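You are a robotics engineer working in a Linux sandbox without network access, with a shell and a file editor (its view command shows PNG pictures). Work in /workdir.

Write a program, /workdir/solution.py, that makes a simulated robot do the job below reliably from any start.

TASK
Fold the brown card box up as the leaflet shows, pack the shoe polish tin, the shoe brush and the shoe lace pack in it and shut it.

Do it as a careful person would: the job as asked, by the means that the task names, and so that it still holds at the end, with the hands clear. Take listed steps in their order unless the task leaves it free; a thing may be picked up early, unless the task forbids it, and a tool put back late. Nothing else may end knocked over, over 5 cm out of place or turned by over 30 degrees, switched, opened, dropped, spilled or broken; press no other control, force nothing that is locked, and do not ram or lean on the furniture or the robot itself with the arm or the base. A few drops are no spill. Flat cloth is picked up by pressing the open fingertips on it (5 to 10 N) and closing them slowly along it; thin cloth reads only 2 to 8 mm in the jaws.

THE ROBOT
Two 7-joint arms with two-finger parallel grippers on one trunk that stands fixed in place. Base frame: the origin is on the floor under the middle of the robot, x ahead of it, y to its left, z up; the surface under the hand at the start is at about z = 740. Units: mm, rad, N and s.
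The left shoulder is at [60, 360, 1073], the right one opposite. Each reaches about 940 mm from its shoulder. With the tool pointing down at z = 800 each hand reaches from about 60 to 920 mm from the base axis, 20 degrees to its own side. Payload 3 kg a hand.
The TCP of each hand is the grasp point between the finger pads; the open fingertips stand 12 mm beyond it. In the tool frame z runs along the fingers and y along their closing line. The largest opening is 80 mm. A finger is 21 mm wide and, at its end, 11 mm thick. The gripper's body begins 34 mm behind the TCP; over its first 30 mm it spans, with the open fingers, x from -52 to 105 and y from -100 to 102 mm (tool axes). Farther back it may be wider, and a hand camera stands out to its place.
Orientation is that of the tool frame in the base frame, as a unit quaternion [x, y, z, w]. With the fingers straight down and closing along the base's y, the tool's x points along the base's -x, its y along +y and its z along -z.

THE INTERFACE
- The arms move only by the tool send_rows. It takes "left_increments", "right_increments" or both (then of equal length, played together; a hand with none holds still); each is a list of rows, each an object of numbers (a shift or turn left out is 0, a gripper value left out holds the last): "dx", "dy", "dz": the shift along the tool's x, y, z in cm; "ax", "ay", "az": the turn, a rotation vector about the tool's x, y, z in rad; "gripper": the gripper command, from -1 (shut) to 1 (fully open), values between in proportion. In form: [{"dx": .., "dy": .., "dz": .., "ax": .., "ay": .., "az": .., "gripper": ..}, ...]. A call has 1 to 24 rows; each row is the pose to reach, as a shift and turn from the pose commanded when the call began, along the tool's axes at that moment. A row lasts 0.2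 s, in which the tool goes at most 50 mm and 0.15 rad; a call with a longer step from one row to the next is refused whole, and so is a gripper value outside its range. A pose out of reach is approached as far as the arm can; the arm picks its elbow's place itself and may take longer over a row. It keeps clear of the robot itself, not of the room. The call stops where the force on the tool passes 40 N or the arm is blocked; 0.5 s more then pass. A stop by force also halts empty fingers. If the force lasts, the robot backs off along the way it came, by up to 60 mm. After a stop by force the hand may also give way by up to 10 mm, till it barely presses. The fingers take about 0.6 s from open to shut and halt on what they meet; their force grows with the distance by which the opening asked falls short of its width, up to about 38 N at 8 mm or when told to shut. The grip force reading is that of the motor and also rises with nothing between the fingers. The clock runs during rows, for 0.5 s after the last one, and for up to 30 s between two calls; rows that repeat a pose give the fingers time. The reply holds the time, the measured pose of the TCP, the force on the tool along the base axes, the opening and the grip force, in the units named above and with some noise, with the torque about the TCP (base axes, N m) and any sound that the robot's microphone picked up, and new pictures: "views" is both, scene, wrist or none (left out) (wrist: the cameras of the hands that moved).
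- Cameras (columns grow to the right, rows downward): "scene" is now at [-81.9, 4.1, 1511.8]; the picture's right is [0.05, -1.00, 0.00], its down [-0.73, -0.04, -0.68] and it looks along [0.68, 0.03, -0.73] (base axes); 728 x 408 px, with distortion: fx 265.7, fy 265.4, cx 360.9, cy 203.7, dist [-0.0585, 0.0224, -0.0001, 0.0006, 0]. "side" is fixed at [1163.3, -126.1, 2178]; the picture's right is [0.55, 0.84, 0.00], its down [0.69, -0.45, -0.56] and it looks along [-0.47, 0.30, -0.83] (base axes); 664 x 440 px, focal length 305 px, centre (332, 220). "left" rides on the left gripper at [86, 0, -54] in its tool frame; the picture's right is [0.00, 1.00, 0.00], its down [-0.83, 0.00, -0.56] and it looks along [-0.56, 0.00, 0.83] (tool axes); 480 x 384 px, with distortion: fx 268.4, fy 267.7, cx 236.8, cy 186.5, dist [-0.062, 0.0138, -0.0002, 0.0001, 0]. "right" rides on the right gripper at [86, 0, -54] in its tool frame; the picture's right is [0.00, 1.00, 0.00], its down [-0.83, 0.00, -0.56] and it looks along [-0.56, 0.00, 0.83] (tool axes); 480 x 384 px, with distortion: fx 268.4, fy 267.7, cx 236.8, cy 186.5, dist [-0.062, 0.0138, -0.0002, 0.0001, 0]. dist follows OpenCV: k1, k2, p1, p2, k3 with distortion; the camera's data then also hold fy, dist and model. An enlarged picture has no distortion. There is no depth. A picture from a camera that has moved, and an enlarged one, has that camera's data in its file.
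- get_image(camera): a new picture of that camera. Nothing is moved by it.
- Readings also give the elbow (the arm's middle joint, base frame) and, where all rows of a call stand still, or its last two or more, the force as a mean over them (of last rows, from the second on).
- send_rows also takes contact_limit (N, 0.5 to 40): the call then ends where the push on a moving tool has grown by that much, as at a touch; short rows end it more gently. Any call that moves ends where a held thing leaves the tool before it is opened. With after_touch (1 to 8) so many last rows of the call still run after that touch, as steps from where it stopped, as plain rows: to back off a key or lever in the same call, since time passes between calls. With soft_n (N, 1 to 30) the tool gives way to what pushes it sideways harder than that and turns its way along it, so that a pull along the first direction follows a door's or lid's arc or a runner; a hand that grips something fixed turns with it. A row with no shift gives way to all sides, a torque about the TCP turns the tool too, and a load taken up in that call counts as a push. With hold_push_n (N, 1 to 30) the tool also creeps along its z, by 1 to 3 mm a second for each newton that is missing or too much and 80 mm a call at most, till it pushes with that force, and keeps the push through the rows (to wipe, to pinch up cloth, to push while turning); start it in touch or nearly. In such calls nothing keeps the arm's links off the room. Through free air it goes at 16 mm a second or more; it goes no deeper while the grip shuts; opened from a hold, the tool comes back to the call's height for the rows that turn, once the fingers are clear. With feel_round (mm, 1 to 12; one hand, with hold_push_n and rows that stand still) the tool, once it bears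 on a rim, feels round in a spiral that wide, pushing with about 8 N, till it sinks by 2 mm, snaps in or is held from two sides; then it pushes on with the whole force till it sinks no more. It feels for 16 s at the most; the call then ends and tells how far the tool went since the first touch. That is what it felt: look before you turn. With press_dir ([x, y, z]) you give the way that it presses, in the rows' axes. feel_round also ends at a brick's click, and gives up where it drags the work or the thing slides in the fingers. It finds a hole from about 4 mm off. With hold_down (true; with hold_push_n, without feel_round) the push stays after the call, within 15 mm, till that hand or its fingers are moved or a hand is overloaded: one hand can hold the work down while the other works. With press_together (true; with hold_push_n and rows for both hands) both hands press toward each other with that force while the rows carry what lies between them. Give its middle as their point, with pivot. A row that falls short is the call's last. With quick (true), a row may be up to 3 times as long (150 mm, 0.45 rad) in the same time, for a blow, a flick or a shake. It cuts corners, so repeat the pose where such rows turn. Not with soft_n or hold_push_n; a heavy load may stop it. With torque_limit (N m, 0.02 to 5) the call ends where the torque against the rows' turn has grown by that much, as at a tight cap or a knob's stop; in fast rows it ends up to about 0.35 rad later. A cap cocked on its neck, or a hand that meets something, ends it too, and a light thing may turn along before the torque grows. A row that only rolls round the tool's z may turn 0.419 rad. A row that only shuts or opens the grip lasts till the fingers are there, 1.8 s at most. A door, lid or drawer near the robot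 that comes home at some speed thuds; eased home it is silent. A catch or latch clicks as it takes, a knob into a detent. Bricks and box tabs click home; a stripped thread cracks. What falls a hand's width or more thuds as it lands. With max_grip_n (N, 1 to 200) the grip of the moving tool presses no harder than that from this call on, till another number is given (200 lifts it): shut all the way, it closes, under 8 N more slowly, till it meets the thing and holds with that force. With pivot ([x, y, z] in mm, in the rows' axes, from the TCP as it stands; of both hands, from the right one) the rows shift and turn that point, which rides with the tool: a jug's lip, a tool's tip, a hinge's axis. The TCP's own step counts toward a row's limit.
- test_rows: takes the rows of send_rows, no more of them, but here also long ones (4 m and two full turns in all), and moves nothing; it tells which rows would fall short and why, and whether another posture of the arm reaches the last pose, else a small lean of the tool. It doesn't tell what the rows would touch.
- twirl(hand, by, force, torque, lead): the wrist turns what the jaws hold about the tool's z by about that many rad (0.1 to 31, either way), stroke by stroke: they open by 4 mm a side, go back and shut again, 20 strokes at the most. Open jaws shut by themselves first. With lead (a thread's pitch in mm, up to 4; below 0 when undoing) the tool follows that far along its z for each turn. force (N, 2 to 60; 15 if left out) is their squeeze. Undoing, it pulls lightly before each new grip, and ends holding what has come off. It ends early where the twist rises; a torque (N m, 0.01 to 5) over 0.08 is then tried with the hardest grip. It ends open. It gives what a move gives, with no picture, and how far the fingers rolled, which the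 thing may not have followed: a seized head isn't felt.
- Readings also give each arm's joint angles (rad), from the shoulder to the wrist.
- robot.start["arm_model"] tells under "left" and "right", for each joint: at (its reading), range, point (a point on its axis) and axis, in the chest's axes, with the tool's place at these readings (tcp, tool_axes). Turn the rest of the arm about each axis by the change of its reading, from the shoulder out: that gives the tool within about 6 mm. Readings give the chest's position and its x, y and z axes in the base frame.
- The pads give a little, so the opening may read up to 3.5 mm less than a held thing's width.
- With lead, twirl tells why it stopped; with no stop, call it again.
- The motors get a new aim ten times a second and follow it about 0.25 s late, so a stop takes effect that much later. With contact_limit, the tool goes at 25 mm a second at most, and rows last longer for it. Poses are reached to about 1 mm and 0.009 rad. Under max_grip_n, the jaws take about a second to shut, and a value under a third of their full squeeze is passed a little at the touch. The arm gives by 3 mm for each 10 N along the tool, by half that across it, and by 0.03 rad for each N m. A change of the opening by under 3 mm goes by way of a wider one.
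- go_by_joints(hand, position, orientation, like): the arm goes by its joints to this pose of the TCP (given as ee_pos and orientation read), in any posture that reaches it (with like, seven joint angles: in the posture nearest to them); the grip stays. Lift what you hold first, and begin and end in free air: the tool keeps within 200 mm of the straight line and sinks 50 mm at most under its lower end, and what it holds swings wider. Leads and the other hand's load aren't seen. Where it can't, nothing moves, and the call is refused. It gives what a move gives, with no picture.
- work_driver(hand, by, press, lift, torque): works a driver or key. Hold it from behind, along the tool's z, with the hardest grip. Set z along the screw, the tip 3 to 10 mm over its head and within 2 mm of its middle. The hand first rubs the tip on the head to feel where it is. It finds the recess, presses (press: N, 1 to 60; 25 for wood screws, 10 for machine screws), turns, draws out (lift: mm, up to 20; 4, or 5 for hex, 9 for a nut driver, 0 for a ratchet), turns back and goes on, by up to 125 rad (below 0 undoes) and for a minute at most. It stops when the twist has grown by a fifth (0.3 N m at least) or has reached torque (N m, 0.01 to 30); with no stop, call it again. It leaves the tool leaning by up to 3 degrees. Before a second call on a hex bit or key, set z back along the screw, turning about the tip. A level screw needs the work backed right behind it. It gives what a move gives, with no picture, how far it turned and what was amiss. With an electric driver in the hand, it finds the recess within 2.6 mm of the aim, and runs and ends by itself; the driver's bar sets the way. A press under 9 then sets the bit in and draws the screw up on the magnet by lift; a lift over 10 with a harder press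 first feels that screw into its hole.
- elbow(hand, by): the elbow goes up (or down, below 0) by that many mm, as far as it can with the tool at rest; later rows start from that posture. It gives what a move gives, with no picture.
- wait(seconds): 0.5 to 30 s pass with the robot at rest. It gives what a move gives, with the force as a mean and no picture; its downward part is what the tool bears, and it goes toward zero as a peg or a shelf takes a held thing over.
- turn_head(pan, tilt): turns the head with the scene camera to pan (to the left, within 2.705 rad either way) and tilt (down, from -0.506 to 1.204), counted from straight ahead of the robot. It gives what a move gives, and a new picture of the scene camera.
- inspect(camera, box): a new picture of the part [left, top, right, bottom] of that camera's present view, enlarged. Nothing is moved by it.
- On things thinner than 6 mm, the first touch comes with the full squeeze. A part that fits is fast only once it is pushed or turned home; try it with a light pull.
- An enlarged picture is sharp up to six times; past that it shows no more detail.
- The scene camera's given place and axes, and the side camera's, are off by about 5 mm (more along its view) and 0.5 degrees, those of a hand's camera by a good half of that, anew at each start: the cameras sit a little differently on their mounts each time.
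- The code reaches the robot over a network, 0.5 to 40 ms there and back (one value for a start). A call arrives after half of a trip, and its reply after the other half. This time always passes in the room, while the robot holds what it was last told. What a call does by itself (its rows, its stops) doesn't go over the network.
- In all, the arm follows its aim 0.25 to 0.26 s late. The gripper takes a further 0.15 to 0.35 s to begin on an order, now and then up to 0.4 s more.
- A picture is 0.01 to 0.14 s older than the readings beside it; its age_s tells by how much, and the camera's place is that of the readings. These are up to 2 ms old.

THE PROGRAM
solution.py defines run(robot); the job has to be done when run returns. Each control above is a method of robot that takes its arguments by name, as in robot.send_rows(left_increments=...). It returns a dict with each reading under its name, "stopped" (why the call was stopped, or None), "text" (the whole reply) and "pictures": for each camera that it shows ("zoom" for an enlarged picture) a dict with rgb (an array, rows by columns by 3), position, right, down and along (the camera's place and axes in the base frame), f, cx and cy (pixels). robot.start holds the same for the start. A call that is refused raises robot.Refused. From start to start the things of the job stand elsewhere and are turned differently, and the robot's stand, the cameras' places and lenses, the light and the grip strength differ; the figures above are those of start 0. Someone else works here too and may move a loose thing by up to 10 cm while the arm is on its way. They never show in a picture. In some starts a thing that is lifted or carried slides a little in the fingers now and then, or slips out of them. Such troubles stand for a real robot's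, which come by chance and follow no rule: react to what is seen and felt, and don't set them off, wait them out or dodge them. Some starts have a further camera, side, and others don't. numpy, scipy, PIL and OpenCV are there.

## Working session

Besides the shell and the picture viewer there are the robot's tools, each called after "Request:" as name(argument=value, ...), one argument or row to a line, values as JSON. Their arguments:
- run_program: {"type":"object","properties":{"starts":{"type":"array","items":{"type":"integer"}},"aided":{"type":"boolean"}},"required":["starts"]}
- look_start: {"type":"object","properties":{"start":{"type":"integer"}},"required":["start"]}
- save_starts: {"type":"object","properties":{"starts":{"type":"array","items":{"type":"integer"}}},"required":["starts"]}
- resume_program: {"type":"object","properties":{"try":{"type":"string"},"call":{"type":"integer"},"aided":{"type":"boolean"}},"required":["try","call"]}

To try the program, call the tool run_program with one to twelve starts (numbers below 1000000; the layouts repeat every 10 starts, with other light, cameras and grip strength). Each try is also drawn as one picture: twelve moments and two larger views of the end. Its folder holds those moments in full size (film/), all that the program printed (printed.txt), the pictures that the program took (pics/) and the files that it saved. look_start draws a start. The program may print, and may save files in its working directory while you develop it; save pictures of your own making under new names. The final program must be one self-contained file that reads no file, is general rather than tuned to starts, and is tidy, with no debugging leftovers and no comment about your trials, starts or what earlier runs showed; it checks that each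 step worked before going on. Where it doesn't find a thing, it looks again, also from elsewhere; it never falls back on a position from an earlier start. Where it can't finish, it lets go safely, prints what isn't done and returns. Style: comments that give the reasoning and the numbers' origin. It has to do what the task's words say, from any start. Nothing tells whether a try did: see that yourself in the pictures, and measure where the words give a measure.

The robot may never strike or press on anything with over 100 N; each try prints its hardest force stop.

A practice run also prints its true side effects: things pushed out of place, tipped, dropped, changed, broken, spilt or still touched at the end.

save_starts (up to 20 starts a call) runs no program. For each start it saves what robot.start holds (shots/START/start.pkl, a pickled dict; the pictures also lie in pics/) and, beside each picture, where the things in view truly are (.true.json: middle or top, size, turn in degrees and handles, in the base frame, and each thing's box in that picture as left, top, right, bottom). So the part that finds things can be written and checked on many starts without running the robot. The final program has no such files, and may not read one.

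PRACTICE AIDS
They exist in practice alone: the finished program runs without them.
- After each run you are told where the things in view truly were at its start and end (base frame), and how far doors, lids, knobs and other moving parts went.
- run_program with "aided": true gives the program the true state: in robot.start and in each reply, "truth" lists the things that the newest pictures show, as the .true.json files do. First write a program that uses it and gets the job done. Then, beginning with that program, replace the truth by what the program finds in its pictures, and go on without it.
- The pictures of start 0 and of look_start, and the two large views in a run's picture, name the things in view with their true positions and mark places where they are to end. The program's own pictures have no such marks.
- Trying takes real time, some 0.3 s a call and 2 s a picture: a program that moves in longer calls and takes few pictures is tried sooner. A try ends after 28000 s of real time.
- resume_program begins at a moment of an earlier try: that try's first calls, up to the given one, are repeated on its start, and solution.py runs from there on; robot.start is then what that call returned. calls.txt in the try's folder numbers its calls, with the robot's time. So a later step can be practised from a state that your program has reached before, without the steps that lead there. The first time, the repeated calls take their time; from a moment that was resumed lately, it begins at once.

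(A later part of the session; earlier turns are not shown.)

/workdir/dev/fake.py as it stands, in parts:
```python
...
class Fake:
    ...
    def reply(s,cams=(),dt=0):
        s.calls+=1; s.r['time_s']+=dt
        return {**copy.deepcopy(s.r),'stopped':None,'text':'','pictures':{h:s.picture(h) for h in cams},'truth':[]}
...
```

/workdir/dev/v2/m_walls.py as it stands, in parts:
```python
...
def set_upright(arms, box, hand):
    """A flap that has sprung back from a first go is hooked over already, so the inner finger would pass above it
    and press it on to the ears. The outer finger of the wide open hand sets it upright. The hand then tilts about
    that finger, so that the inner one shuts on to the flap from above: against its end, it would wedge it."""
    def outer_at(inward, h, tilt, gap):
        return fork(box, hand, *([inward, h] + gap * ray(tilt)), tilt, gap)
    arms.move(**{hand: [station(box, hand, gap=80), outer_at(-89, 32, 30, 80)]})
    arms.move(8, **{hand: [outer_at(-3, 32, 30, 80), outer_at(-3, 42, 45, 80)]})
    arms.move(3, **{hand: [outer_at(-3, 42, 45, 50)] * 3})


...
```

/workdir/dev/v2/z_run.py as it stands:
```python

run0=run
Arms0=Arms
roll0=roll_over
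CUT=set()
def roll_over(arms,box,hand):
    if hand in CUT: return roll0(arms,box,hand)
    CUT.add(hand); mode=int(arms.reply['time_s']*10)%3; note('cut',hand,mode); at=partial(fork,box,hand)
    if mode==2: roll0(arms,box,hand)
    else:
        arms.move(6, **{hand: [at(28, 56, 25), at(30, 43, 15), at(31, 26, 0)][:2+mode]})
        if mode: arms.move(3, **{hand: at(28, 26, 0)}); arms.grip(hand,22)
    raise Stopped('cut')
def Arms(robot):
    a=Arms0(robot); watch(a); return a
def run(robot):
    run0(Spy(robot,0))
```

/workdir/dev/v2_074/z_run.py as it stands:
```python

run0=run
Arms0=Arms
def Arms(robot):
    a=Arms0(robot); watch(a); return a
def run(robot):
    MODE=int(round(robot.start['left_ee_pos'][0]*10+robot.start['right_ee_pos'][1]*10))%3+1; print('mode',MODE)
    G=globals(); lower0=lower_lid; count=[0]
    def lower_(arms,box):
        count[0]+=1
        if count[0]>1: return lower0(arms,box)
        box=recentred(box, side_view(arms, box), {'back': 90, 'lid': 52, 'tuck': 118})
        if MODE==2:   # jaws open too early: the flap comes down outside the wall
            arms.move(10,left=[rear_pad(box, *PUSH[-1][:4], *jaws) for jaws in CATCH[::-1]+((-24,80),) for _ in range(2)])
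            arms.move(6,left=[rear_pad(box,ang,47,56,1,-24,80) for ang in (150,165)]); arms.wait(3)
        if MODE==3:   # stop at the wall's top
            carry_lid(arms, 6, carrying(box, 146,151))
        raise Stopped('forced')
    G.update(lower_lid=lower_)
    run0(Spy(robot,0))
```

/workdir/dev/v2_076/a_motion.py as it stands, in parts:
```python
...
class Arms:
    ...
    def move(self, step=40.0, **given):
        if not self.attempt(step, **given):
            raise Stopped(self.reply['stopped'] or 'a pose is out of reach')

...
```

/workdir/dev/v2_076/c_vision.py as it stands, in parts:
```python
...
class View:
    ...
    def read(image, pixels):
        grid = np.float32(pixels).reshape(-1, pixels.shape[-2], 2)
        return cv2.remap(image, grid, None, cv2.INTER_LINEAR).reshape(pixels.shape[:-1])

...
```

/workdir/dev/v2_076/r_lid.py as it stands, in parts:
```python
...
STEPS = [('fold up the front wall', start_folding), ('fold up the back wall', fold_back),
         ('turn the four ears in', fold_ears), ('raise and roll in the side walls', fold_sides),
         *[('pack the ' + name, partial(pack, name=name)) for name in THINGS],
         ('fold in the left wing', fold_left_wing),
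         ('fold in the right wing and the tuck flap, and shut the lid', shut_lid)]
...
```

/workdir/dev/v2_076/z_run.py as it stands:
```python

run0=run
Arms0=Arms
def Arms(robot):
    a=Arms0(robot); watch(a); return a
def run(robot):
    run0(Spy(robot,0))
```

Request:
run_program(
  starts=[51,53,54,56,58,59],
  aided=true,
)

```text
start 51: the program ran to its end; ended at 681 s after 291 calls; force stops 0; side effects: none; picture: runs/082_start51/film.png
truly, at the start (base frame, mm): brown card box middle [640.0, 74.0, 741.0], turned -71.0 degrees; shoe polish tin middle [625.0, 293.0, 749.0], turned -71.0 degrees; brown card box inside top [644.0, 75.0, 742.0], turned -71.0 degrees; shoe brush middle [624.0, -272.0, 751.0], turned -96.0 degrees; shoe lace pack middle [733.0, -318.0, 749.0], turned -86.0 degrees; brown card box left inner wall middle [588.0, 228.0, 741.0], turned to -0.0 degrees (shut 90.0, open 0.0); brown card box left wall top middle [597.0, 202.0, 741.0], turned to -0.0 degrees (shut 90.0, open 0.0); brown card box left front ear middle [540.0, 145.0, 741.0], turned to -0.0 degrees (shut 90.0, open 0.0); brown card box left outer wall middle [606.0, 175.0, 741.0], turned to -0.0 degrees (shut 90.0, open 0.0); brown card box left back ear middle [678.0, 191.0, 741.0], turned to 0.0 degrees (shut 90.0, open 0.0); brown card box front wall middle [570.0, 50.0, 741.0], turned to 0.0 degrees (shut 90.0, open 0.0); brown card box left lid wing middle [753.0, 208.0, 741.0], turned to 0.0 degrees (shut 90.0, open 0.0); brown card box back wall middle [711.0, 97.0, 741.0], turned to -0.0 degrees (shut 90.0, open 0.0); brown card box lid middle [781.0, 121.0, 741.0], turned to -0.0 degrees (shut 90.0, open 0.0); brown card box right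 front ear middle [603.0, -44.0, 741.0], turned to -0.0 degrees (shut 90.0, open 0.0); brown card box right outer wall middle [675.0, -28.0, 741.0], turned to -0.0 degrees (shut 90.0, open 0.0)
truly, at the end (base frame, mm): brown card box middle [588.0, -16.0, 741.0], turned -92.0 degrees; shoe polish tin middle [589.0, 22.0, 751.0], turned -65.0 degrees; brown card box inside top [592.0, -17.0, 742.0], turned -92.0 degrees; shoe brush middle [593.0, -60.0, 753.0], turned 176.0 degrees; shoe lace pack middle [588.0, -24.0, 751.0], turned 179.0 degrees; brown card box right wall top middle [586.0, -95.0, 793.0], turned to 86.6 degrees (shut 90.0, open 0.0); brown card box right back ear middle [613.0, -96.0, 765.0], turned to 89.4 degrees (shut 90.0, open 0.0); brown card box right outer wall middle [586.0, -97.0, 767.0], turned to 89.5 degrees (shut 90.0, open 0.0); brown card box right inner wall middle [586.0, -92.0, 768.0], turned to 92.6 degrees (shut 90.0, open 0.0); brown card box right lid wing middle [586.0, -89.0, 772.0], turned to 88.9 degrees (shut 90.0, open 0.0); brown card box left wall top middle [591.0, 62.0, 793.0], turned to 90.1 degrees (shut 90.0, open 0.0); brown card box right front ear middle [557.0, -94.0, 767.0], turned to 89.4 degrees (shut 90.0, open 0.0); brown card box left front ear middle [561.0, 63.0, 767.0], turned to 89.4 degrees (shut 90.0, open 0.0); brown card box left outer wall middle [591.0, 65.0, 767.0], turned to 89.5 degrees (shut 90.0, open 0.0); brown card box left lid wing middle [590.0, 56.0, 772.0], turned to 88.8 degrees (shut 90.0, open 0.0); brown card box left inner wall middle [590.0, 59.0, 768.0], turned to 89.1 degrees (shut 90.0, open 0.0)
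truly, parts that move: brown card box left inner wall turns from 90 (shut) to 0 (open) degrees: -0 at the start, -0 to 107.8 on the way, 89.1 at the end; brown card box left wall top turns from 90 (shut) to 0 (open) degrees: -0 at the start, -0.4 to 92.5 on the way, 90.1 at the end; brown card box left front ear turns from 90 (shut) to 0 (open) degrees: -0 at the start, -1.9 to 157.1 on the way, 89.4 at the end; brown card box left outer wall turns from 90 (shut) to 0 (open) degrees: -0 at the start, -1.8 to 90.7 on the way, 89.5 at the end; brown card box left back ear turns from 90 (shut) to 0 (open) degrees: 0 at the start, -4.6 to 151.5 on the way, 89.3 at the end; brown card box front wall turns from 90 (shut) to 0 (open) degrees: 0 at the start, 0 to 138.3 on the way, 85.7 at the end; brown card box left lid wing turns from 90 (shut) to 0 (open) degrees: 0 at the start, -2.1 to 163.7 on the way, 88.8 at the end; brown card box back wall turns from 90 (shut) to 0 (open) degrees: -0 at the start, -0 to 91.5 on the way, 91.5 at the end
The box is folded, packed and shut.

start 53: the program ran to its end; ended at 678 s after 292 calls; force stops 0; side effects: none; picture: runs/082_start53/film.png
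truly, at the start (base frame, mm): brown card box middle [647.0, 76.0, 741.0], turned -110.0 degrees; shoe polish tin middle [619.0, 326.0, 749.0], turned -111.0 degrees; brown card box inside top [651.0, 75.0, 742.0], turned -110.0 degrees; shoe brush middle [657.0, -292.0, 751.0], turned -103.0 degrees; shoe lace pack middle [726.0, -321.0, 749.0], turned -86.0 degrees; brown card box right inner wall middle [592.0, -77.0, 741.0], turned to -0.0 degrees (shut 90.0, open 0.0); brown card box left inner wall middle [701.0, 230.0, 741.0], turned to -0.0 degrees (shut 90.0, open 0.0); brown card box left front ear middle [612.0, 194.0, 741.0], turned to -0.0 degrees (shut 90.0, open 0.0); brown card box left wall top middle [692.0, 204.0, 741.0], turned to -0.0 degrees (shut 90.0, open 0.0); brown card box right wall top middle [602.0, -51.0, 741.0], turned to -0.0 degrees (shut 90.0, open 0.0); brown card box left outer wall middle [683.0, 177.0, 741.0], turned to -0.0 degrees (shut 90.0, open 0.0); brown card box right outer wall middle [611.0, -25.0, 741.0], turned to -0.0 degrees (shut 90.0, open 0.0); brown card box right back ear middle [682.0, -42.0, 741.0], turned to 0.0 degrees (shut 90.0, open 0.0); brown card box right front ear middle [545.0, 7.0, 741.0], turned to -0.0 degrees (shut 90.0, open 0.0); brown card box right lid wing middle [757.0, -60.0, 741.0], turned to 0.0 degrees (shut 90.0, open 0.0); brown card box left back ear middle [749.0, 145.0, 741.0], turned to 0.0 degrees (shut 90.0, open 0.0)
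truly, at the end (base frame, mm): brown card box middle [597.0, -5.0, 741.0], turned -89.0 degrees; shoe polish tin middle [601.0, 32.0, 751.0], turned -116.0 degrees; brown card box inside top [601.0, -5.0, 742.0], turned -89.0 degrees; shoe brush middle [603.0, -50.0, 753.0], turned -179.0 degrees; shoe lace pack middle [597.0, -14.0, 751.0], turned -179.0 degrees; brown card box right wall top middle [598.0, -84.0, 793.0], turned to 86.8 degrees (shut 90.0, open 0.0); brown card box right back ear middle [626.0, -83.0, 765.0], turned to 89.4 degrees (shut 90.0, open 0.0); brown card box right outer wall middle [598.0, -86.0, 767.0], turned to 89.5 degrees (shut 90.0, open 0.0); brown card box right inner wall middle [598.0, -81.0, 768.0], turned to 92.3 degrees (shut 90.0, open 0.0); brown card box right lid wing middle [598.0, -77.0, 772.0], turned to 91.7 degrees (shut 90.0, open 0.0); brown card box left wall top middle [595.0, 74.0, 793.0], turned to 87.7 degrees (shut 90.0, open 0.0); brown card box right front ear middle [569.0, -84.0, 767.0], turned to 89.4 degrees (shut 90.0, open 0.0); brown card box left front ear middle [566.0, 73.0, 767.0], turned to 89.4 degrees (shut 90.0, open 0.0); brown card box left outer wall middle [595.0, 76.0, 767.0], turned to 89.5 degrees (shut 90.0, open 0.0); brown card box left inner wall middle [595.0, 71.0, 768.0], turned to 91.5 degrees (shut 90.0, open 0.0); brown card box left lid wing middle [595.0, 68.0, 772.0], turned to 89.6 degrees (shut 90.0, open 0.0)
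truly, parts that move: brown card box right inner wall turns from 90 (shut) to 0 (open) degrees: -0 at the start, -0 to 109 on the way, 92.3 at the end; brown card box left inner wall turns from 90 (shut) to 0 (open) degrees: -0 at the start, -0 to 108.3 on the way, 91.5 at the end; brown card box left front ear turns from 90 (shut) to 0 (open) degrees: -0 at the start, -1.1 to 155.4 on the way, 89.4 at the end; brown card box left wall top turns from 90 (shut) to 0 (open) degrees: -0 at the start, -0.5 to 92.3 on the way, 87.7 at the end; brown card box right wall top turns from 90 (shut) to 0 (open) degrees: -0 at the start, -0.4 to 87.7 on the way, 86.8 at the end; brown card box left outer wall turns from 90 (shut) to 0 (open) degrees: -0 at the start, -2 to 90.7 on the way, 89.5 at the end; brown card box right outer wall turns from 90 (shut) to 0 (open) degrees: -0 at the start, -1.4 to 90.8 on the way, 89.5 at the end; brown card box right back ear turns from 90 (shut) to 0 (open) degrees: 0 at the start, -1.1 to 153.8 on the way, 89.4 at the end
The box is folded, packed and shut.

start 54: the program ran to its end; ended at 687 s after 289 calls; force stops 0; side effects: none; picture: runs/082_start54/film.png
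truly, at the start (base frame, mm): brown card box middle [645.0, 62.0, 741.0], turned -66.0 degrees; shoe polish tin middle [640.0, 306.0, 749.0], turned -111.0 degrees; brown card box inside top [649.0, 63.0, 742.0], turned -66.0 degrees; shoe brush middle [627.0, -278.0, 751.0], turned -88.0 degrees; shoe lace pack middle [725.0, -288.0, 749.0], turned -90.0 degrees; brown card box left front ear middle [538.0, 123.0, 741.0], turned to -0.0 degrees (shut 90.0, open 0.0); brown card box right front ear middle [618.0, -58.0, 741.0], turned to -0.0 degrees (shut 90.0, open 0.0); brown card box right inner wall middle [710.0, -88.0, 741.0], turned to -0.0 degrees (shut 90.0, open 0.0); brown card box left wall top middle [591.0, 186.0, 741.0], turned to -0.0 degrees (shut 90.0, open 0.0); brown card box left inner wall middle [580.0, 211.0, 741.0], turned to -0.0 degrees (shut 90.0, open 0.0); brown card box left outer wall middle [602.0, 160.0, 741.0], turned to -0.0 degrees (shut 90.0, open 0.0); brown card box right wall top middle [699.0, -62.0, 741.0], turned to -0.0 degrees (shut 90.0, open 0.0); brown card box right outer wall middle [688.0, -36.0, 741.0], turned to -0.0 degrees (shut 90.0, open 0.0); brown card box front wall middle [577.0, 32.0, 741.0], turned to 0.0 degrees (shut 90.0, open 0.0); brown card box left back ear middle [672.0, 182.0, 741.0], turned to 0.0 degrees (shut 90.0, open 0.0); brown card box back wall middle [713.0, 91.0, 741.0], turned to -0.0 degrees (shut 90.0, open 0.0)
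truly, at the end (base frame, mm): brown card box middle [605.0, 19.0, 741.0], turned -91.0 degrees; shoe polish tin middle [609.0, 54.0, 751.0], turned -119.0 degrees; brown card box inside top [609.0, 19.0, 742.0], turned -91.0 degrees; shoe brush middle [610.0, -26.0, 753.0], turned -178.0 degrees; shoe lace pack middle [606.0, 9.0, 751.0], turned 179.0 degrees; brown card box right wall top middle [604.0, -60.0, 793.0], turned to 86.9 degrees (shut 90.0, open 0.0); brown card box right back ear middle [631.0, -60.0, 765.0], turned to 89.4 degrees (shut 90.0, open 0.0); brown card box right outer wall middle [604.0, -62.0, 767.0], turned to 89.5 degrees (shut 90.0, open 0.0); brown card box right inner wall middle [604.0, -57.0, 768.0], turned to 92.3 degrees (shut 90.0, open 0.0); brown card box right lid wing middle [603.0, -54.0, 772.0], turned to 89.0 degrees (shut 90.0, open 0.0); brown card box left wall top middle [606.0, 97.0, 793.0], turned to 91.3 degrees (shut 90.0, open 0.0); brown card box right front ear middle [574.0, -59.0, 767.0], turned to 89.4 degrees (shut 90.0, open 0.0); brown card box left front ear middle [577.0, 98.0, 767.0], turned to 89.4 degrees (shut 90.0, open 0.0); brown card box left outer wall middle [607.0, 100.0, 767.0], turned to 89.5 degrees (shut 90.0, open 0.0); brown card box left lid wing middle [606.0, 92.0, 772.0], turned to 88.8 degrees (shut 90.0, open 0.0); brown card box left inner wall middle [606.0, 94.0, 768.0], turned to 87.9 degrees (shut 90.0, open 0.0)
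truly, parts that move: brown card box left front ear turns from 90 (shut) to 0 (open) degrees: -0 at the start, -4.3 to 157.1 on the way, 89.4 at the end; brown card box right front ear turns from 90 (shut) to 0 (open) degrees: -0 at the start, -4.3 to 156.8 on the way, 89.4 at the end; brown card box right inner wall turns from 90 (shut) to 0 (open) degrees: -0 at the start, -0 to 115.2 on the way, 92.3 at the end; brown card box left wall top turns from 90 (shut) to 0 (open) degrees: -0 at the start, -0.5 to 93.5 on the way, 91.3 at the end; brown card box left inner wall turns from 90 (shut) to 0 (open) degrees: -0 at the start, -0 to 107.8 on the way, 87.9 at the end; brown card box left outer wall turns from 90 (shut) to 0 (open) degrees: -0 at the start, -2 to 90.6 on the way, 89.5 at the end; brown card box right wall top turns from 90 (shut) to 0 (open) degrees: -0 at the start, -0.2 to 88.8 on the way, 86.9 at the end; brown card box right outer wall turns from 90 (shut) to 0 (open) degrees: -0 at the start, -2 to 91 on the way, 89.5 at the end
The box is folded, packed and shut.

start 56: the program ran to its end; ended at 697 s after 297 calls; force stops 0; side effects: none; picture: runs/082_start56/film.png
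truly, at the start (base frame, mm): brown card box middle [654.0, 24.0, 741.0], turned -62.0 degrees; shoe polish tin middle [661.0, 277.0, 749.0], turned -99.0 degrees; brown card box inside top [657.0, 26.0, 742.0], turned -62.0 degrees; shoe brush middle [640.0, -274.0, 751.0], turned -59.0 degrees; shoe lace pack middle [740.0, -285.0, 749.0], turned -90.0 degrees; brown card box left inner wall middle [578.0, 168.0, 741.0], turned to -0.0 degrees (shut 90.0, open 0.0); brown card box left wall top middle [591.0, 144.0, 741.0], turned to -0.0 degrees (shut 90.0, open 0.0); brown card box left back ear middle [672.0, 145.0, 741.0], turned to 0.0 degrees (shut 90.0, open 0.0); brown card box left outer wall middle [604.0, 119.0, 741.0], turned to -0.0 degrees (shut 90.0, open 0.0); brown card box left lid wing middle [744.0, 174.0, 741.0], turned to 0.0 degrees (shut 90.0, open 0.0); brown card box left front ear middle [543.0, 78.0, 741.0], turned to -0.0 degrees (shut 90.0, open 0.0); brown card box right front ear middle [635.0, -98.0, 741.0], turned to -0.0 degrees (shut 90.0, open 0.0); brown card box back wall middle [720.0, 58.0, 741.0], turned to -0.0 degrees (shut 90.0, open 0.0); brown card box lid middle [785.0, 92.0, 741.0], turned to -0.0 degrees (shut 90.0, open 0.0); brown card box right inner wall middle [729.0, -121.0, 741.0], turned to -0.0 degrees (shut 90.0, open 0.0); brown card box front wall middle [588.0, -11.0, 741.0], turned to 0.0 degrees (shut 90.0, open 0.0)
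truly, at the end (base frame, mm): brown card box middle [592.0, 10.0, 741.0], turned -87.0 degrees; shoe polish tin middle [588.0, 47.0, 751.0], turned -94.0 degrees; brown card box inside top [596.0, 10.0, 742.0], turned -87.0 degrees; shoe brush middle [596.0, -35.0, 753.0], turned -173.0 degrees; shoe lace pack middle [591.0, 1.0, 751.0], turned -176.0 degrees; brown card box right wall top middle [596.0, -69.0, 793.0], turned to 86.4 degrees (shut 90.0, open 0.0); brown card box right back ear middle [623.0, -67.0, 765.0], turned to 89.4 degrees (shut 90.0, open 0.0); brown card box right outer wall middle [596.0, -71.0, 767.0], turned to 89.5 degrees (shut 90.0, open 0.0); brown card box right inner wall middle [596.0, -66.0, 768.0], turned to 92.8 degrees (shut 90.0, open 0.0); brown card box right lid wing middle [595.0, -63.0, 772.0], turned to 88.8 degrees (shut 90.0, open 0.0); brown card box left wall top middle [587.0, 88.0, 793.0], turned to 89.7 degrees (shut 90.0, open 0.0); brown card box right front ear middle [566.0, -70.0, 767.0], turned to 89.4 degrees (shut 90.0, open 0.0); brown card box left outer wall middle [587.0, 91.0, 767.0], turned to 89.5 degrees (shut 90.0, open 0.0); brown card box left front ear middle [558.0, 87.0, 767.0], turned to 89.4 degrees (shut 90.0, open 0.0); brown card box left lid wing middle [587.0, 83.0, 772.0], turned to 88.8 degrees (shut 90.0, open 0.0); brown card box left inner wall middle [588.0, 86.0, 768.0], turned to 89.5 degrees (shut 90.0, open 0.0)
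truly, parts that move: brown card box left inner wall turns from 90 (shut) to 0 (open) degrees: -0 at the start, -0 to 106.3 on the way, 89.5 at the end; brown card box left wall top turns from 90 (shut) to 0 (open) degrees: -0 at the start, -0.3 to 92.4 on the way, 89.7 at the end; brown card box left back ear turns from 90 (shut) to 0 (open) degrees: 0 at the start, -4.5 to 156.5 on the way, 89.3 at the end; brown card box left outer wall turns from 90 (shut) to 0 (open) degrees: -0 at the start, -2.3 to 90.9 on the way, 89.5 at the end; brown card box left lid wing turns from 90 (shut) to 0 (open) degrees: 0 at the start, -1.7 to 163 on the way, 88.8 at the end; brown card box left front ear turns from 90 (shut) to 0 (open) degrees: -0 at the start, -2.3 to 156.2 on the way, 89.4 at the end; brown card box right front ear turns from 90 (shut) to 0 (open) degrees: -0 at the start, -2.3 to 155.1 on the way, 89.4 at the end; brown card box back wall turns from 90 (shut) to 0 (open) degrees: -0 at the start, -0 to 91.5 on the way, 91.4 at the end
The box is folded, packed and shut.

start 58: the program ran to its end; ended at 358 s after 143 calls; force stops 0; side effects: none; picture: runs/082_start58/film.png
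truly, at the start (base frame, mm): brown card box middle [655.0, -27.0, 741.0], turned -118.0 degrees; shoe polish tin middle [656.0, 278.0, 749.0], turned -76.0 degrees; brown card box inside top [658.0, -29.0, 742.0], turned -118.0 degrees; shoe brush middle [648.0, -281.0, 751.0], turned -78.0 degrees; shoe lace pack middle [722.0, -268.0, 749.0], turned -69.0 degrees; brown card box left front ear middle [638.0, 95.0, 741.0], turned to -0.0 degrees (shut 90.0, open 0.0); brown card box front wall middle [589.0, 8.0, 741.0], turned to 0.0 degrees (shut 90.0, open 0.0); brown card box left outer wall middle [705.0, 67.0, 741.0], turned to -0.0 degrees (shut 90.0, open 0.0); brown card box left wall top middle [719.0, 92.0, 741.0], turned to -0.0 degrees (shut 90.0, open 0.0); brown card box right inner wall middle [578.0, -171.0, 741.0], turned to -0.0 degrees (shut 90.0, open 0.0); brown card box left inner wall middle [732.0, 117.0, 741.0], turned to -0.0 degrees (shut 90.0, open 0.0); brown card box right wall top middle [591.0, -146.0, 741.0], turned to -0.0 degrees (shut 90.0, open 0.0); brown card box right outer wall middle [604.0, -121.0, 741.0], turned to -0.0 degrees (shut 90.0, open 0.0); brown card box right front ear middle [544.0, -80.0, 741.0], turned to -0.0 degrees (shut 90.0, open 0.0); brown card box right back ear middle [672.0, -149.0, 741.0], turned to 0.0 degrees (shut 90.0, open 0.0); brown card box left back ear middle [766.0, 26.0, 741.0], turned to 0.0 degrees (shut 90.0, open 0.0)
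truly, at the end (base frame, mm): brown card box middle [591.0, 7.0, 741.0], turned -90.0 degrees; shoe polish tin middle [656.0, 278.0, 749.0], turned -76.0 degrees; brown card box inside top [595.0, 7.0, 742.0], turned -90.0 degrees; shoe brush middle [648.0, -281.0, 751.0], turned -78.0 degrees; shoe lace pack middle [722.0, -268.0, 749.0], turned -69.0 degrees; brown card box left front ear middle [560.0, 86.0, 768.0], turned to 89.3 degrees (shut 90.0, open 0.0); brown card box left lid wing middle [663.0, 99.0, 839.0], turned to -1.3 degrees (shut 90.0, open 0.0); brown card box left back ear middle [625.0, 87.0, 769.0], turned to 87.4 degrees (shut 90.0, open 0.0); brown card box front wall middle [538.0, 8.0, 766.0], turned to 80.6 degrees (shut 90.0, open 0.0); brown card box left outer wall middle [592.0, 114.0, 741.0], turned to 0.7 degrees (shut 90.0, open 0.0); brown card box left wall top middle [592.0, 143.0, 742.0], turned to -0.1 degrees (shut 90.0, open 0.0); brown card box left inner wall middle [592.0, 170.0, 742.0], turned to 0.0 degrees (shut 90.0, open 0.0); brown card box lid middle [662.0, 7.0, 838.0], turned to -0.5 degrees (shut 90.0, open 0.0); brown card box tuck flap middle [678.0, 7.0, 906.0], turned to -0.0 degrees (shut 90.0, open 0.0); brown card box back wall middle [645.0, 7.0, 766.0], turned to 77.4 degrees (shut 90.0, open 0.0); brown card box right front ear middle [559.0, -71.0, 768.0], turned to 88.5 degrees (shut 90.0, open 0.0)
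truly, parts that move: brown card box left front ear turns from 90 (shut) to 0 (open) degrees: -0 at the start, -2.4 to 157.1 on the way, 89.3 at the end; brown card box front wall turns from 90 (shut) to 0 (open) degrees: 0 at the start, 0 to 138.6 on the way, 80.6 at the end; brown card box left outer wall turns from 90 (shut) to 0 (open) degrees: -0 at the start, -2.6 to 7.9 on the way, 0.7 at the end; brown card box left wall top turns from 90 (shut) to 0 (open) degrees: -0 at the start, -0.3 to -0 on the way, -0.1 at the end; brown card box right inner wall turns from 90 (shut) to 0 (open) degrees: -0 at the start, -0 to 139.3 on the way, 78 at the end; brown card box left inner wall turns from 90 (shut) to 0 (open) degrees: -0 at the start, -0 to 0.3 on the way, 0 at the end; brown card box right wall top turns from 90 (shut) to 0 (open) degrees: -0 at the start, -71.2 to 73.6 on the way, -26.4 at the end; brown card box right outer wall turns from 90 (shut) to 0 (open) degrees: -0 at the start, -1.3 to 90.9 on the way, 90.4 at the end
Stopped: the tab of the right wall does not click in. Not done: raise and roll in the side walls; pack the tin; pack the brush; pack the lace pack; fold in the left wing; fold in the right wing and the tuck flap, and shut the lid.

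start 59: the program ran to its end; ended at 709 s after 302 calls; force stops 0; side effects: none; picture: runs/082_start59/film.png
truly, at the start (base frame, mm): brown card box middle [613.0, -2.0, 741.0], turned -90.0 degrees; shoe polish tin middle [624.0, 334.0, 749.0], turned -86.0 degrees; brown card box inside top [617.0, -2.0, 742.0], turned -90.0 degrees; shoe brush middle [615.0, -334.0, 751.0], turned -88.0 degrees; shoe lace pack middle [728.0, -262.0, 749.0], turned -78.0 degrees; brown card box right front ear middle [541.0, -101.0, 741.0], turned to -0.0 degrees (shut 90.0, open 0.0); brown card box right inner wall middle [614.0, -165.0, 741.0], turned to -0.0 degrees (shut 90.0, open 0.0); brown card box right wall top middle [614.0, -137.0, 741.0], turned to -0.0 degrees (shut 90.0, open 0.0); brown card box right outer wall middle [613.0, -109.0, 741.0], turned to -0.0 degrees (shut 90.0, open 0.0); brown card box left inner wall middle [613.0, 161.0, 741.0], turned to -0.0 degrees (shut 90.0, open 0.0); brown card box left wall top middle [613.0, 134.0, 741.0], turned to -0.0 degrees (shut 90.0, open 0.0); brown card box left outer wall middle [613.0, 105.0, 741.0], turned to -0.0 degrees (shut 90.0, open 0.0); brown card box left back ear middle [686.0, 98.0, 741.0], turned to 0.0 degrees (shut 90.0, open 0.0); brown card box front wall middle [539.0, -2.0, 741.0], turned to 0.0 degrees (shut 90.0, open 0.0); brown card box right back ear middle [686.0, -101.0, 741.0], turned to 0.0 degrees (shut 90.0, open 0.0); brown card box left front ear middle [540.0, 97.0, 741.0], turned to -0.0 degrees (shut 90.0, open 0.0)
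truly, at the end (base frame, mm): brown card box middle [582.0, 33.0, 741.0], turned -90.0 degrees; shoe polish tin middle [583.0, 71.0, 751.0], turned -81.0 degrees; brown card box inside top [586.0, 33.0, 742.0], turned -90.0 degrees; shoe brush middle [587.0, -11.0, 753.0], turned -179.0 degrees; shoe lace pack middle [580.0, 23.0, 751.0], turned -180.0 degrees; brown card box right wall top middle [581.0, -46.0, 793.0], turned to 87.0 degrees (shut 90.0, open 0.0); brown card box right back ear middle [609.0, -46.0, 765.0], turned to 89.4 degrees (shut 90.0, open 0.0); brown card box right outer wall middle [581.0, -48.0, 767.0], turned to 89.5 degrees (shut 90.0, open 0.0); brown card box right inner wall middle [581.0, -43.0, 768.0], turned to 92.2 degrees (shut 90.0, open 0.0); brown card box right lid wing middle [581.0, -40.0, 772.0], turned to 88.8 degrees (shut 90.0, open 0.0); brown card box left wall top middle [582.0, 112.0, 793.0], turned to 90.7 degrees (shut 90.0, open 0.0); brown card box right front ear middle [552.0, -46.0, 767.0], turned to 89.6 degrees (shut 90.0, open 0.0); brown card box left front ear middle [552.0, 112.0, 767.0], turned to 89.4 degrees (shut 90.0, open 0.0); brown card box left outer wall middle [582.0, 114.0, 767.0], turned to 89.5 degrees (shut 90.0, open 0.0); brown card box left lid wing middle [581.0, 106.0, 772.0], turned to 88.8 degrees (shut 90.0, open 0.0); brown card box left inner wall middle [582.0, 109.0, 768.0], turned to 88.5 degrees (shut 90.0, open 0.0)
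truly, parts that move: brown card box right front ear turns from 90 (shut) to 0 (open) degrees: -0 at the start, -2.9 to 157.8 on the way, 89.6 at the end; brown card box right inner wall turns from 90 (shut) to 0 (open) degrees: -0 at the start, -0 to 114.4 on the way, 92.2 at the end; brown card box right wall top turns from 90 (shut) to 0 (open) degrees: -0 at the start, -0.3 to 88.6 on the way, 87 at the end; brown card box right outer wall turns from 90 (shut) to 0 (open) degrees: -0 at the start, -2 to 90.8 on the way, 89.5 at the end; brown card box left inner wall turns from 90 (shut) to 0 (open) degrees: -0 at the start, -0 to 104.1 on the way, 88.5 at the end; brown card box left wall top turns from 90 (shut) to 0 (open) degrees: -0 at the start, -0.2 to 92.8 on the way, 90.7 at the end; brown card box left outer wall turns from 90 (shut) to 0 (open) degrees: -0 at the start, -2 to 90.7 on the way, 89.5 at the end; brown card box left back ear turns from 90 (shut) to 0 (open) degrees: 0 at the start, -4.2 to 153.4 on the way, 89.3 at the end
The box is folded, packed and shut.
```

```bash
cd /workdir; for d in runs/082*; do echo $d; grep -E "NOTE|cut" $d/dev.txt | cut -c1-150; done
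```

```text
runs/082_start51
cut right 1
   NOTE 146 ['latch:16', 'roll_in:9'] None ['heard: click']
cut left 0
   NOTE 180 ['latch:9', 'roll_in:9'] None ['heard: click']
runs/082_start53
cut right 0
   NOTE 147 ['latch:16', 'roll_in:9'] None ['heard: click']
cut left 1
   NOTE 183 ['latch:9', 'roll_in:9'] None ['heard: click']
runs/082_start54
cut right 1
   NOTE 146 ['latch:16', 'roll_in:9'] None ['heard: click']
cut left 0
   NOTE 180 ['latch:9', 'roll_in:9'] None ['heard: click']
runs/082_start56
cut right 0
   NOTE 151 ['latch:16', 'roll_in:9'] None ['heard: click']
cut left 1
   NOTE 187 ['latch:9', 'roll_in:9'] None ['heard: click']
runs/082_start58
cut right 0
   NOTE 139 ['roll_over:4', 'roll_over:1'] stopped in row 4 (right hand): the held thing left the tool; the commanded pose is now the measured one []
runs/082_start59
cut right 2
   NOTE 140 ['latch:16', 'roll_in:9'] None ['heard: click']
cut left 1
   NOTE 176 ['latch:9', 'roll_in:9'] None ['heard: click']
   NOTE 190 ['carry:2', 'put_in:16'] stopped in row 12 (left hand): the force on the tool changed by as much as was asked; the commanded pose now lies
   NOTE 208 ['carry:2', 'put_in:14'] stopped in row 11 (right hand): the held thing left the tool; the commanded pose is now the measured one []
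```

```bash
cd /workdir; python3 dev/lg.py 082_start58 118 143 fW,bW,RoW,RWt,RiW,RfE,RbE | cut -c1-130; grep "roll_in" runs/082_start58/dev.txt | cut -c1-230; for s in 53 56 51; do echo $s; python3 dev/lg.py 082_start$s 120 145 bW,RoW,RWt,RiW,RfE,RbE | grep -E "set_upright:[78]|roll_over:4" | cut -c1-130; done;  python3 dev/lg.py 082_start59 186 194 things | cut -c1-170
```

```text
118 raise_side:23 L-51,52,36 F2,2,3 g2 | box591,7 y0 fW=86 RoW=89 RWt=-0 RiW=1 RfE=89 RbE=89
119 raise_side:24 | box591,7 y0 fW=86 RoW=89 RWt=-0 RiW=1 RfE=89 RbE=89
120 raise_side:25 R-24,-190,44 g0 | box591,7 y0 fW=86 bW=80 RoW=45 RWt=-0 RiW=1 RfE=88
121 look:9 R-48,-174,169 g0 | box591,7 y0 fW=86 bW=79 RiW=1 RfE=88
122 hook_over:3 R-12,-212,53 g34 | box591,7 y0 fW=86 bW=79 RoW=45 RWt=-0 RiW=1
123 hook_over:4 R-9,-110,75 g34 | box591,7 y0 fW=86 RoW=82 RWt=14 RiW=4 RfE=88 RbE=87
124 hook_over:5 R-7,-73,60 F-1,-2,1 g34 | box591,7 y0 fW=86 RoW=91 RWt=49 RiW=12 RfE=97 RbE=92
125 roll_over:5 R-8,-67,41 F1,-1,2 g34 | box591,7 y0 fW=86 bW=80 RoW=90 RWt=74 RiW=39 RfE=90 RbE=93
126 withdraw:7 R-50,-214,121 g0 | box591,7 y0 fW=86 bW=80 RiW=16 RfE=88
127 look:9 R-45,-175,168 g0 | box591,7 y0 fW=86 bW=80 RiW=16 RfE=88
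128 set_upright:6 R-3,-133,52 g80 | box591,7 y0 fW=86 RoW=58 RWt=48 RiW=21 RfE=88 RbE=87
129 set_upright:7 R-5,-55,70 g80 | box591,7 y0 fW=86 RoW=89 RWt=36 RiW=16 RfE=89 RbE=89
130 set_upright:8 R-4,-70,60 F-1,-7,4 g54 | box592,9 y0 fW=86 RoW=78 RWt=-65 RiW=135 RfE=88 RbE=87
131 roll_over:4 R-4,-59,37 F-4,1,23 g49 | box592,6 y0 fW=85 bW=84 RoW=87 RWt=-7 RiW=117 RfE=89 RbE=120
132 roll_over:5 R-3,-60,36 F-1,8,19 g49 | box592,6 y-1 fW=85 bW=84 RoW=86 RWt=-5 RiW=116 RfE=89 RbE=118
133 roll_over:6 R-3,-60,36 F-0,8,18 g49 | box592,6 y-1 fW=85 bW=84 RoW=86 RWt=-5 RiW=116 RfE=89 RbE=117
134 withdraw:7 R-45,-214,119 g0 | box591,7 y0 fW=86 bW=81 RWt=-19 RiW=77 RfE=88
135 look:9 R-46,-174,169 g0 | box591,7 y0 fW=86 bW=81 RiW=77 RfE=88
136 set_upright:6 R-5,-133,51 g80 | box591,7 y0 fW=86 RoW=54 RWt=-14 RiW=93 RfE=88 RbE=87
137 set_upright:7 R-5,-55,71 g80 | box591,7 y0 fW=86 RoW=88 RWt=-20 RiW=77 RfE=89 RbE=89
138 set_upright:8 R-6,-69,61 F-1,-6,8 g54 | box591,8 y0 fW=86 RoW=79 RWt=-71 RiW=139 RfE=88 RbE=87
139 roll_over:4 R-7,-67,51 F-1,3,1 g34 | box590,10 y0 fW=86 bW=78 RoW=90 RWt=-19 RiW=106 RfE=91 RbE=90 STOP
140 withdraw:7 R-44,-218,118 F0,-2,0 g0 | box591,7 y0 fW=86 bW=77 RWt=-26 RiW=78 RfE=88
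141 look:9 R-47,-173,172 g0 | box591,7 y0 fW=86 bW=77 RiW=78 RfE=88
142 let_go:6 L-57,85,119 g18 | box591,7 y0 fW=81 RWt=-26 RiW=78
143 let_go:6 R-47,-175,242 g16 | box591,7 y0 fW=81 bW=77 RfE=88
[127] t314 ['look:11', 'roll_in:16'] 1.4s box [591.    7.9] y-0.4 q0.98 err [0.  0.9] -0.4 fW=86(86) bW=80(80) LfE=91(89) LbE=88(87) RfE=87(88) RbE=84(?) RoW=49(?) RWt=29(?) RiW=24(16)
[135] t334 ['look:11', 'roll_in:16'] 1.4s box [591.7   6.4] y-0.4 q0.87 err [ 0.7 -0.6] -0.4 fW=86(86) bW=80(81) LfE=91(89) LbE=88(87) RfE=87(88) RbE=84(?) RoW=47(?) RWt=28(?) RiW=33(77)
[141] t351 ['look:11', 'roll_in:16'] 1.3s box [591.4   4.4] y-0.4 q0.82 err [ 0.4 -2.6] -0.4 fW=86(86) bW=80(77) LfE=91(89) LbE=88(87) RfE=87(88) RbE=84(?) RoW=50(?) RWt=29(?) RiW=24(78)
53
138 set_upright:7 R-7,-54,70 g80 | box595,-8 y4 RoW=89 RWt=36 RiW=18 RfE=89 RbE=89
139 set_upright:8 R-7,-66,59 g50 | box595,-8 y4 bW=80 RoW=87 RWt=42 RiW=20 RfE=89 RbE=89
140 roll_over:4 R-5,-67,26 g34 | box595,-8 y3 bW=80 RoW=88 RWt=77 RiW=62 RfE=89 RbE=89
56
135 set_upright:7 R-7,-54,72 g80 | box597,4 y3 RoW=89 RWt=35 RiW=18 RfE=89 RbE=89
136 set_upright:8 R-5,-66,60 g50 | box597,4 y2 bW=78 RoW=88 RWt=42 RiW=20 RfE=89 RbE=89
137 roll_over:4 R-5,-68,27 F1,-2,2 g34 | box597,5 y3 bW=78 RoW=88 RWt=72 RiW=68 RfE=89 RbE=89
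51
131 set_upright:7 R-5,-54,71 g80 | box589,-19 y1 RoW=90 RWt=38 RiW=39 RfE=89 RbE=90
132 set_upright:8 R-6,-65,61 g50 | box589,-19 y1 bW=79 RoW=89 RWt=38 RiW=39 RfE=89 RbE=90
133 roll_over:4 R-7,-66,27 g34 | box589,-19 y1 bW=79 RoW=89 RWt=67 RiW=70 RfE=89 RbE=90
186 pick:16 L41,307,11 g70 | box583,29 y0 pol[ 41. 305.   9.]/-86 bru[  32. -363.   11.]/-88 lac[ 145. -291.    9.]/-78
187 pick:17 L41,307,11 g48 | box583,29 y0 pol[ 41. 307.   9.]/-86 bru[  32. -363.   11.]/-88 lac[ 145. -291.    9.]/-78
188 carry:2 L-2,14,86 g48 | box583,29 y0 pol[-3. 13. 85.]/-86 bru[  32. -363.   11.]/-88 lac[ 145. -291.    9.]/-78
189 carry:2 L-1,13,71 g48 | box583,29 y0 pol[-1. 13. 70.]/-86 bru[  32. -363.   11.]/-88 lac[ 145. -291.    9.]/-78
190 carry:2 L-2,13,14 g48 | box583,29 y0 pol[-2. 13. 12.]/-86 bru[  32. -363.   11.]/-88 lac[ 145. -291.    9.]/-78 STOP
191 put_in:22 L-2,13,14 g58 | box583,29 y0 pol[-2. 13. 11.]/-86 bru[  32. -363.   11.]/-88 lac[ 145. -291.    9.]/-78
192 rise_and_look:3 L-2,13,100 g58 | box583,29 y0 pol[-2. 13. 11.]/-86 bru[  32. -363.   11.]/-88 lac[ 145. -291.    9.]/-78
193 rise_and_look:4 L-1,13,101 g80 | box583,29 y0 pol[-2. 13. 11.]/-86 bru[  32. -363.   11.]/-88 lac[ 145. -291.    9.]/-78
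194 find:7 L-48,124,173 g80 R-45,-125,168 g80 | box583,29 y0 pol[-2. 13. 11.]/-86 bru[  32. -363.   11.]/-88 lac[ 145. -291.    9.]/-78
```

```bash
cd /workdir; python3 - <<'E'
p='dev/v2/m_walls.py'; s=open(p).read()
s=s.replace('''    arms.move(8, **{hand: [outer_at(-3, 32, 30, 80), outer_at(-3, 42, 45, 80)]})
    arms.move(3, **{hand: [outer_at(-3, 42, 45, 50)] * 3})
''','''    # At 53 degrees the inner finger is over a flap that slopes up by 50, and the gripper's body 14 mm over the table.
    arms.move(8, **{hand: [outer_at(-3, 32, 30, 80), outer_at(-3, 45, 53, 80)]})
    arms.move(3, **{hand: [outer_at(-3, 45, 53, 61)] * 3 + [outer_at(-3, 43, 42, 48)]})
''')
open(p,'w').write(s)
p='dev/v2/z_run.py'; s=open(p).read()
s=s.replace("mode=int(arms.reply['time_s']*10)%3","mode=0 if hand=='right' else -1").replace("if mode: arms","if mode>0: arms").replace("CUT=set()","CUT=set()\ndel STEPS[4:]")
open(p,'w').write(s)
E
sh dev/mk.sh
```

```text
(no output)
```

Request:
run_program(
  starts=[58,57],
  aided=true,
)

```text
start 58: the program ran to its end; ended at 566 s after 229 calls; force stops 0; side effects: none; picture: runs/083_start58/film.png
truly, at the start (base frame, mm): brown card box middle [655.0, -27.0, 741.0], turned -118.0 degrees; shoe polish tin middle [656.0, 278.0, 749.0], turned -76.0 degrees; brown card box inside top [658.0, -29.0, 742.0], turned -118.0 degrees; shoe brush middle [648.0, -281.0, 751.0], turned -78.0 degrees; shoe lace pack middle [722.0, -268.0, 749.0], turned -69.0 degrees; brown card box left front ear middle [638.0, 95.0, 741.0], turned to -0.0 degrees (shut 90.0, open 0.0); brown card box front wall middle [589.0, 8.0, 741.0], turned to 0.0 degrees (shut 90.0, open 0.0); brown card box left outer wall middle [705.0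, 67.0, 741.0], turned to -0.0 degrees (shut 90.0, open 0.0); brown card box left wall top middle [719.0, 92.0, 741.0], turned to -0.0 degrees (shut 90.0, open 0.0); brown card box right inner wall middle [578.0, -171.0, 741.0], turned to -0.0 degrees (shut 90.0, open 0.0); brown card box left inner wall middle [732.0, 117.0, 741.0], turned to -0.0 degrees (shut 90.0, open 0.0); brown card box right wall top middle [591.0, -146.0, 741.0], turned to -0.0 degrees (shut 90.0, open 0.0); brown card box right outer wall middle [604.0, -121.0, 741.0], turned to -0.0 degrees (shut 90.0, open 0.0); brown card box right front ear middle [544.0, -80.0, 741.0], turned to -0.0 degrees (shut 90.0, open 0.0); brown card box right back ear middle [672.0, -149.0, 741.0], turned to 0.0 degrees (shut 90.0, open 0.0); brown card box left back ear middle [766.0, 26.0, 741.0], turned to 0.0 degrees (shut 90.0, open 0.0)
truly, at the end (base frame, mm): brown card box middle [590.0, 2.0, 741.0], turned -88.0 degrees; shoe polish tin middle [656.0, 278.0, 749.0], turned -76.0 degrees; brown card box inside top [594.0, 2.0, 742.0], turned -88.0 degrees; shoe brush middle [648.0, -281.0, 751.0], turned -78.0 degrees; shoe lace pack middle [722.0, -268.0, 749.0], turned -69.0 degrees; brown card box left lid wing middle [648.0, 95.0, 841.0], turned to -1.1 degrees (shut 90.0, open 0.0); brown card box right lid wing middle [653.0, -88.0, 841.0], turned to 1.2 degrees (shut 90.0, open 0.0); brown card box left wall top middle [587.0, 81.0, 793.0], turned to 85.4 degrees (shut 90.0, open 0.0); brown card box right wall top middle [592.0, -77.0, 793.0], turned to 85.8 degrees (shut 90.0, open 0.0); brown card box right front ear middle [562.0, -77.0, 767.0], turned to 89.4 degrees (shut 90.0, open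 0.0); brown card box left front ear middle [558.0, 80.0, 767.0], turned to 89.4 degrees (shut 90.0, open 0.0); brown card box tuck flap middle [659.0, 4.0, 909.0], turned to -0.0 degrees (shut 90.0, open 0.0); brown card box left outer wall middle [587.0, 83.0, 767.0], turned to 89.4 degrees (shut 90.0, open 0.0); brown card box right outer wall middle [592.0, -79.0, 767.0], turned to 89.4 degrees (shut 90.0, open 0.0); brown card box left inner wall middle [588.0, 78.0, 768.0], turned to 93.7 degrees (shut 90.0, open 0.0); brown card box right inner wall middle [592.0, -74.0, 768.0], turned to 93.3 degrees (shut 90.0, open 0.0)
truly, parts that move: brown card box left front ear turns from 90 (shut) to 0 (open) degrees: -0 at the start, -3.7 to 156.9 on the way, 89.4 at the end; brown card box front wall turns from 90 (shut) to 0 (open) degrees: 0 at the start, 0 to 139.4 on the way, 85.7 at the end; brown card box left outer wall turns from 90 (shut) to 0 (open) degrees: -0 at the start, -2.1 to 90.8 on the way, 89.4 at the end; brown card box left wall top turns from 90 (shut) to 0 (open) degrees: -0 at the start, -0.2 to 87.5 on the way, 85.4 at the end; brown card box right inner wall turns from 90 (shut) to 0 (open) degrees: -0 at the start, -0 to 120.8 on the way, 93.3 at the end; brown card box left inner wall turns from 90 (shut) to 0 (open) degrees: -0 at the start, -0 to 121.9 on the way, 93.7 at the end; brown card box right wall top turns from 90 (shut) to 0 (open) degrees: -0 at the start, -0.4 to 88 on the way, 85.8 at the end; brown card box right outer wall turns from 90 (shut) to 0 (open) degrees: -0 at the start, -0.7 to 91.7 on the way, 89.4 at the end
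The box is folded, packed and shut.

start 57: the program ran to its end; ended at 452 s after 188 calls; force stops 0; side effects: none; picture: runs/083_start57/film.png
truly, at the start (base frame, mm): brown card box middle [633.0, -49.0, 741.0], turned -105.0 degrees; shoe polish tin middle [669.0, 330.0, 749.0], turned -91.0 degrees; brown card box inside top [637.0, -50.0, 742.0], turned -105.0 degrees; shoe brush middle [623.0, -312.0, 751.0], turned -101.0 degrees; shoe lace pack middle [736.0, -328.0, 749.0], turned -91.0 degrees; brown card box right front ear middle [538.0, -126.0, 741.0], turned to -0.0 degrees (shut 90.0, open 0.0); brown card box right inner wall middle [592.0, -206.0, 741.0], turned to -0.0 degrees (shut 90.0, open 0.0); brown card box right wall top middle [599.0, -180.0, 741.0], turned to -0.0 degrees (shut 90.0, open 0.0); brown card box right outer wall middle [606.0, -152.0, 741.0], turned to -0.0 degrees (shut 90.0, open 0.0); brown card box left inner wall middle [674.0, 109.0, 741.0], turned to -0.0 degrees (shut 90.0, open 0.0); brown card box left wall top middle [667.0, 82.0, 741.0], turned to -0.0 degrees (shut 90.0, open 0.0); brown card box left front ear middle [588.0, 66.0, 741.0], turned to -0.0 degrees (shut 90.0, open 0.0); brown card box left outer wall middle [660.0, 55.0, 741.0], turned to -0.0 degrees (shut 90.0, open 0.0); brown card box left back ear middle [729.0, 29.0, 741.0], turned to 0.0 degrees (shut 90.0, open 0.0); brown card box front wall middle [561.0, -30.0, 741.0], turned to 0.0 degrees (shut 90.0, open 0.0); brown card box right back ear middle [679.0, -163.0, 741.0], turned to 0.0 degrees (shut 90.0, open 0.0)
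truly, at the end (base frame, mm): brown card box middle [595.0, 7.0, 741.0], turned -89.0 degrees; shoe polish tin middle [669.0, 330.0, 749.0], turned -91.0 degrees; brown card box inside top [599.0, 7.0, 742.0], turned -89.0 degrees; shoe brush middle [623.0, -312.0, 751.0], turned -101.0 degrees; shoe lace pack middle [736.0, -328.0, 749.0], turned -91.0 degrees; brown card box right lid wing middle [657.0, -84.0, 841.0], turned to 1.3 degrees (shut 90.0, open 0.0); brown card box left lid wing middle [655.0, 99.0, 841.0], turned to -1.0 degrees (shut 90.0, open 0.0); brown card box right wall top middle [596.0, -72.0, 793.0], turned to 86.8 degrees (shut 90.0, open 0.0); brown card box left wall top middle [594.0, 86.0, 793.0], turned to 85.6 degrees (shut 90.0, open 0.0); brown card box right front ear middle [567.0, -72.0, 767.0], turned to 89.4 degrees (shut 90.0, open 0.0); brown card box left front ear middle [565.0, 85.0, 767.0], turned to 89.4 degrees (shut 90.0, open 0.0); brown card box right outer wall middle [596.0, -74.0, 767.0], turned to 89.4 degrees (shut 90.0, open 0.0); brown card box right inner wall middle [596.0, -69.0, 768.0], turned to 92.3 degrees (shut 90.0, open 0.0); brown card box left outer wall middle [594.0, 88.0, 767.0], turned to 89.4 degrees (shut 90.0, open 0.0); brown card box left inner wall middle [594.0, 83.0, 768.0], turned to 93.6 degrees (shut 90.0, open 0.0); brown card box tuck flap middle [665.0, 8.0, 909.0], turned to -0.0 degrees (shut 90.0, open 0.0)
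truly, parts that move: brown card box right front ear turns from 90 (shut) to 0 (open) degrees: -0 at the start, -3.7 to 157.7 on the way, 89.4 at the end; brown card box right inner wall turns from 90 (shut) to 0 (open) degrees: -0 at the start, -0 to 110.8 on the way, 92.3 at the end; brown card box right wall top turns from 90 (shut) to 0 (open) degrees: -0 at the start, -0.4 to 88 on the way, 86.8 at the end; brown card box right outer wall turns from 90 (shut) to 0 (open) degrees: -0 at the start, -2.2 to 91.1 on the way, 89.4 at the end; brown card box left inner wall turns from 90 (shut) to 0 (open) degrees: -0 at the start, -0 to 125.7 on the way, 93.6 at the end; brown card box left wall top turns from 90 (shut) to 0 (open) degrees: -0 at the start, -0.2 to 87.3 on the way, 85.6 at the end; brown card box left front ear turns from 90 (shut) to 0 (open) degrees: -0 at the start, -3.7 to 157 on the way, 89.4 at the end; brown card box left outer wall turns from 90 (shut) to 0 (open) degrees: -0 at the start, -2.4 to 90.7 on the way, 89.4 at the end
The box is folded, packed and shut.
```

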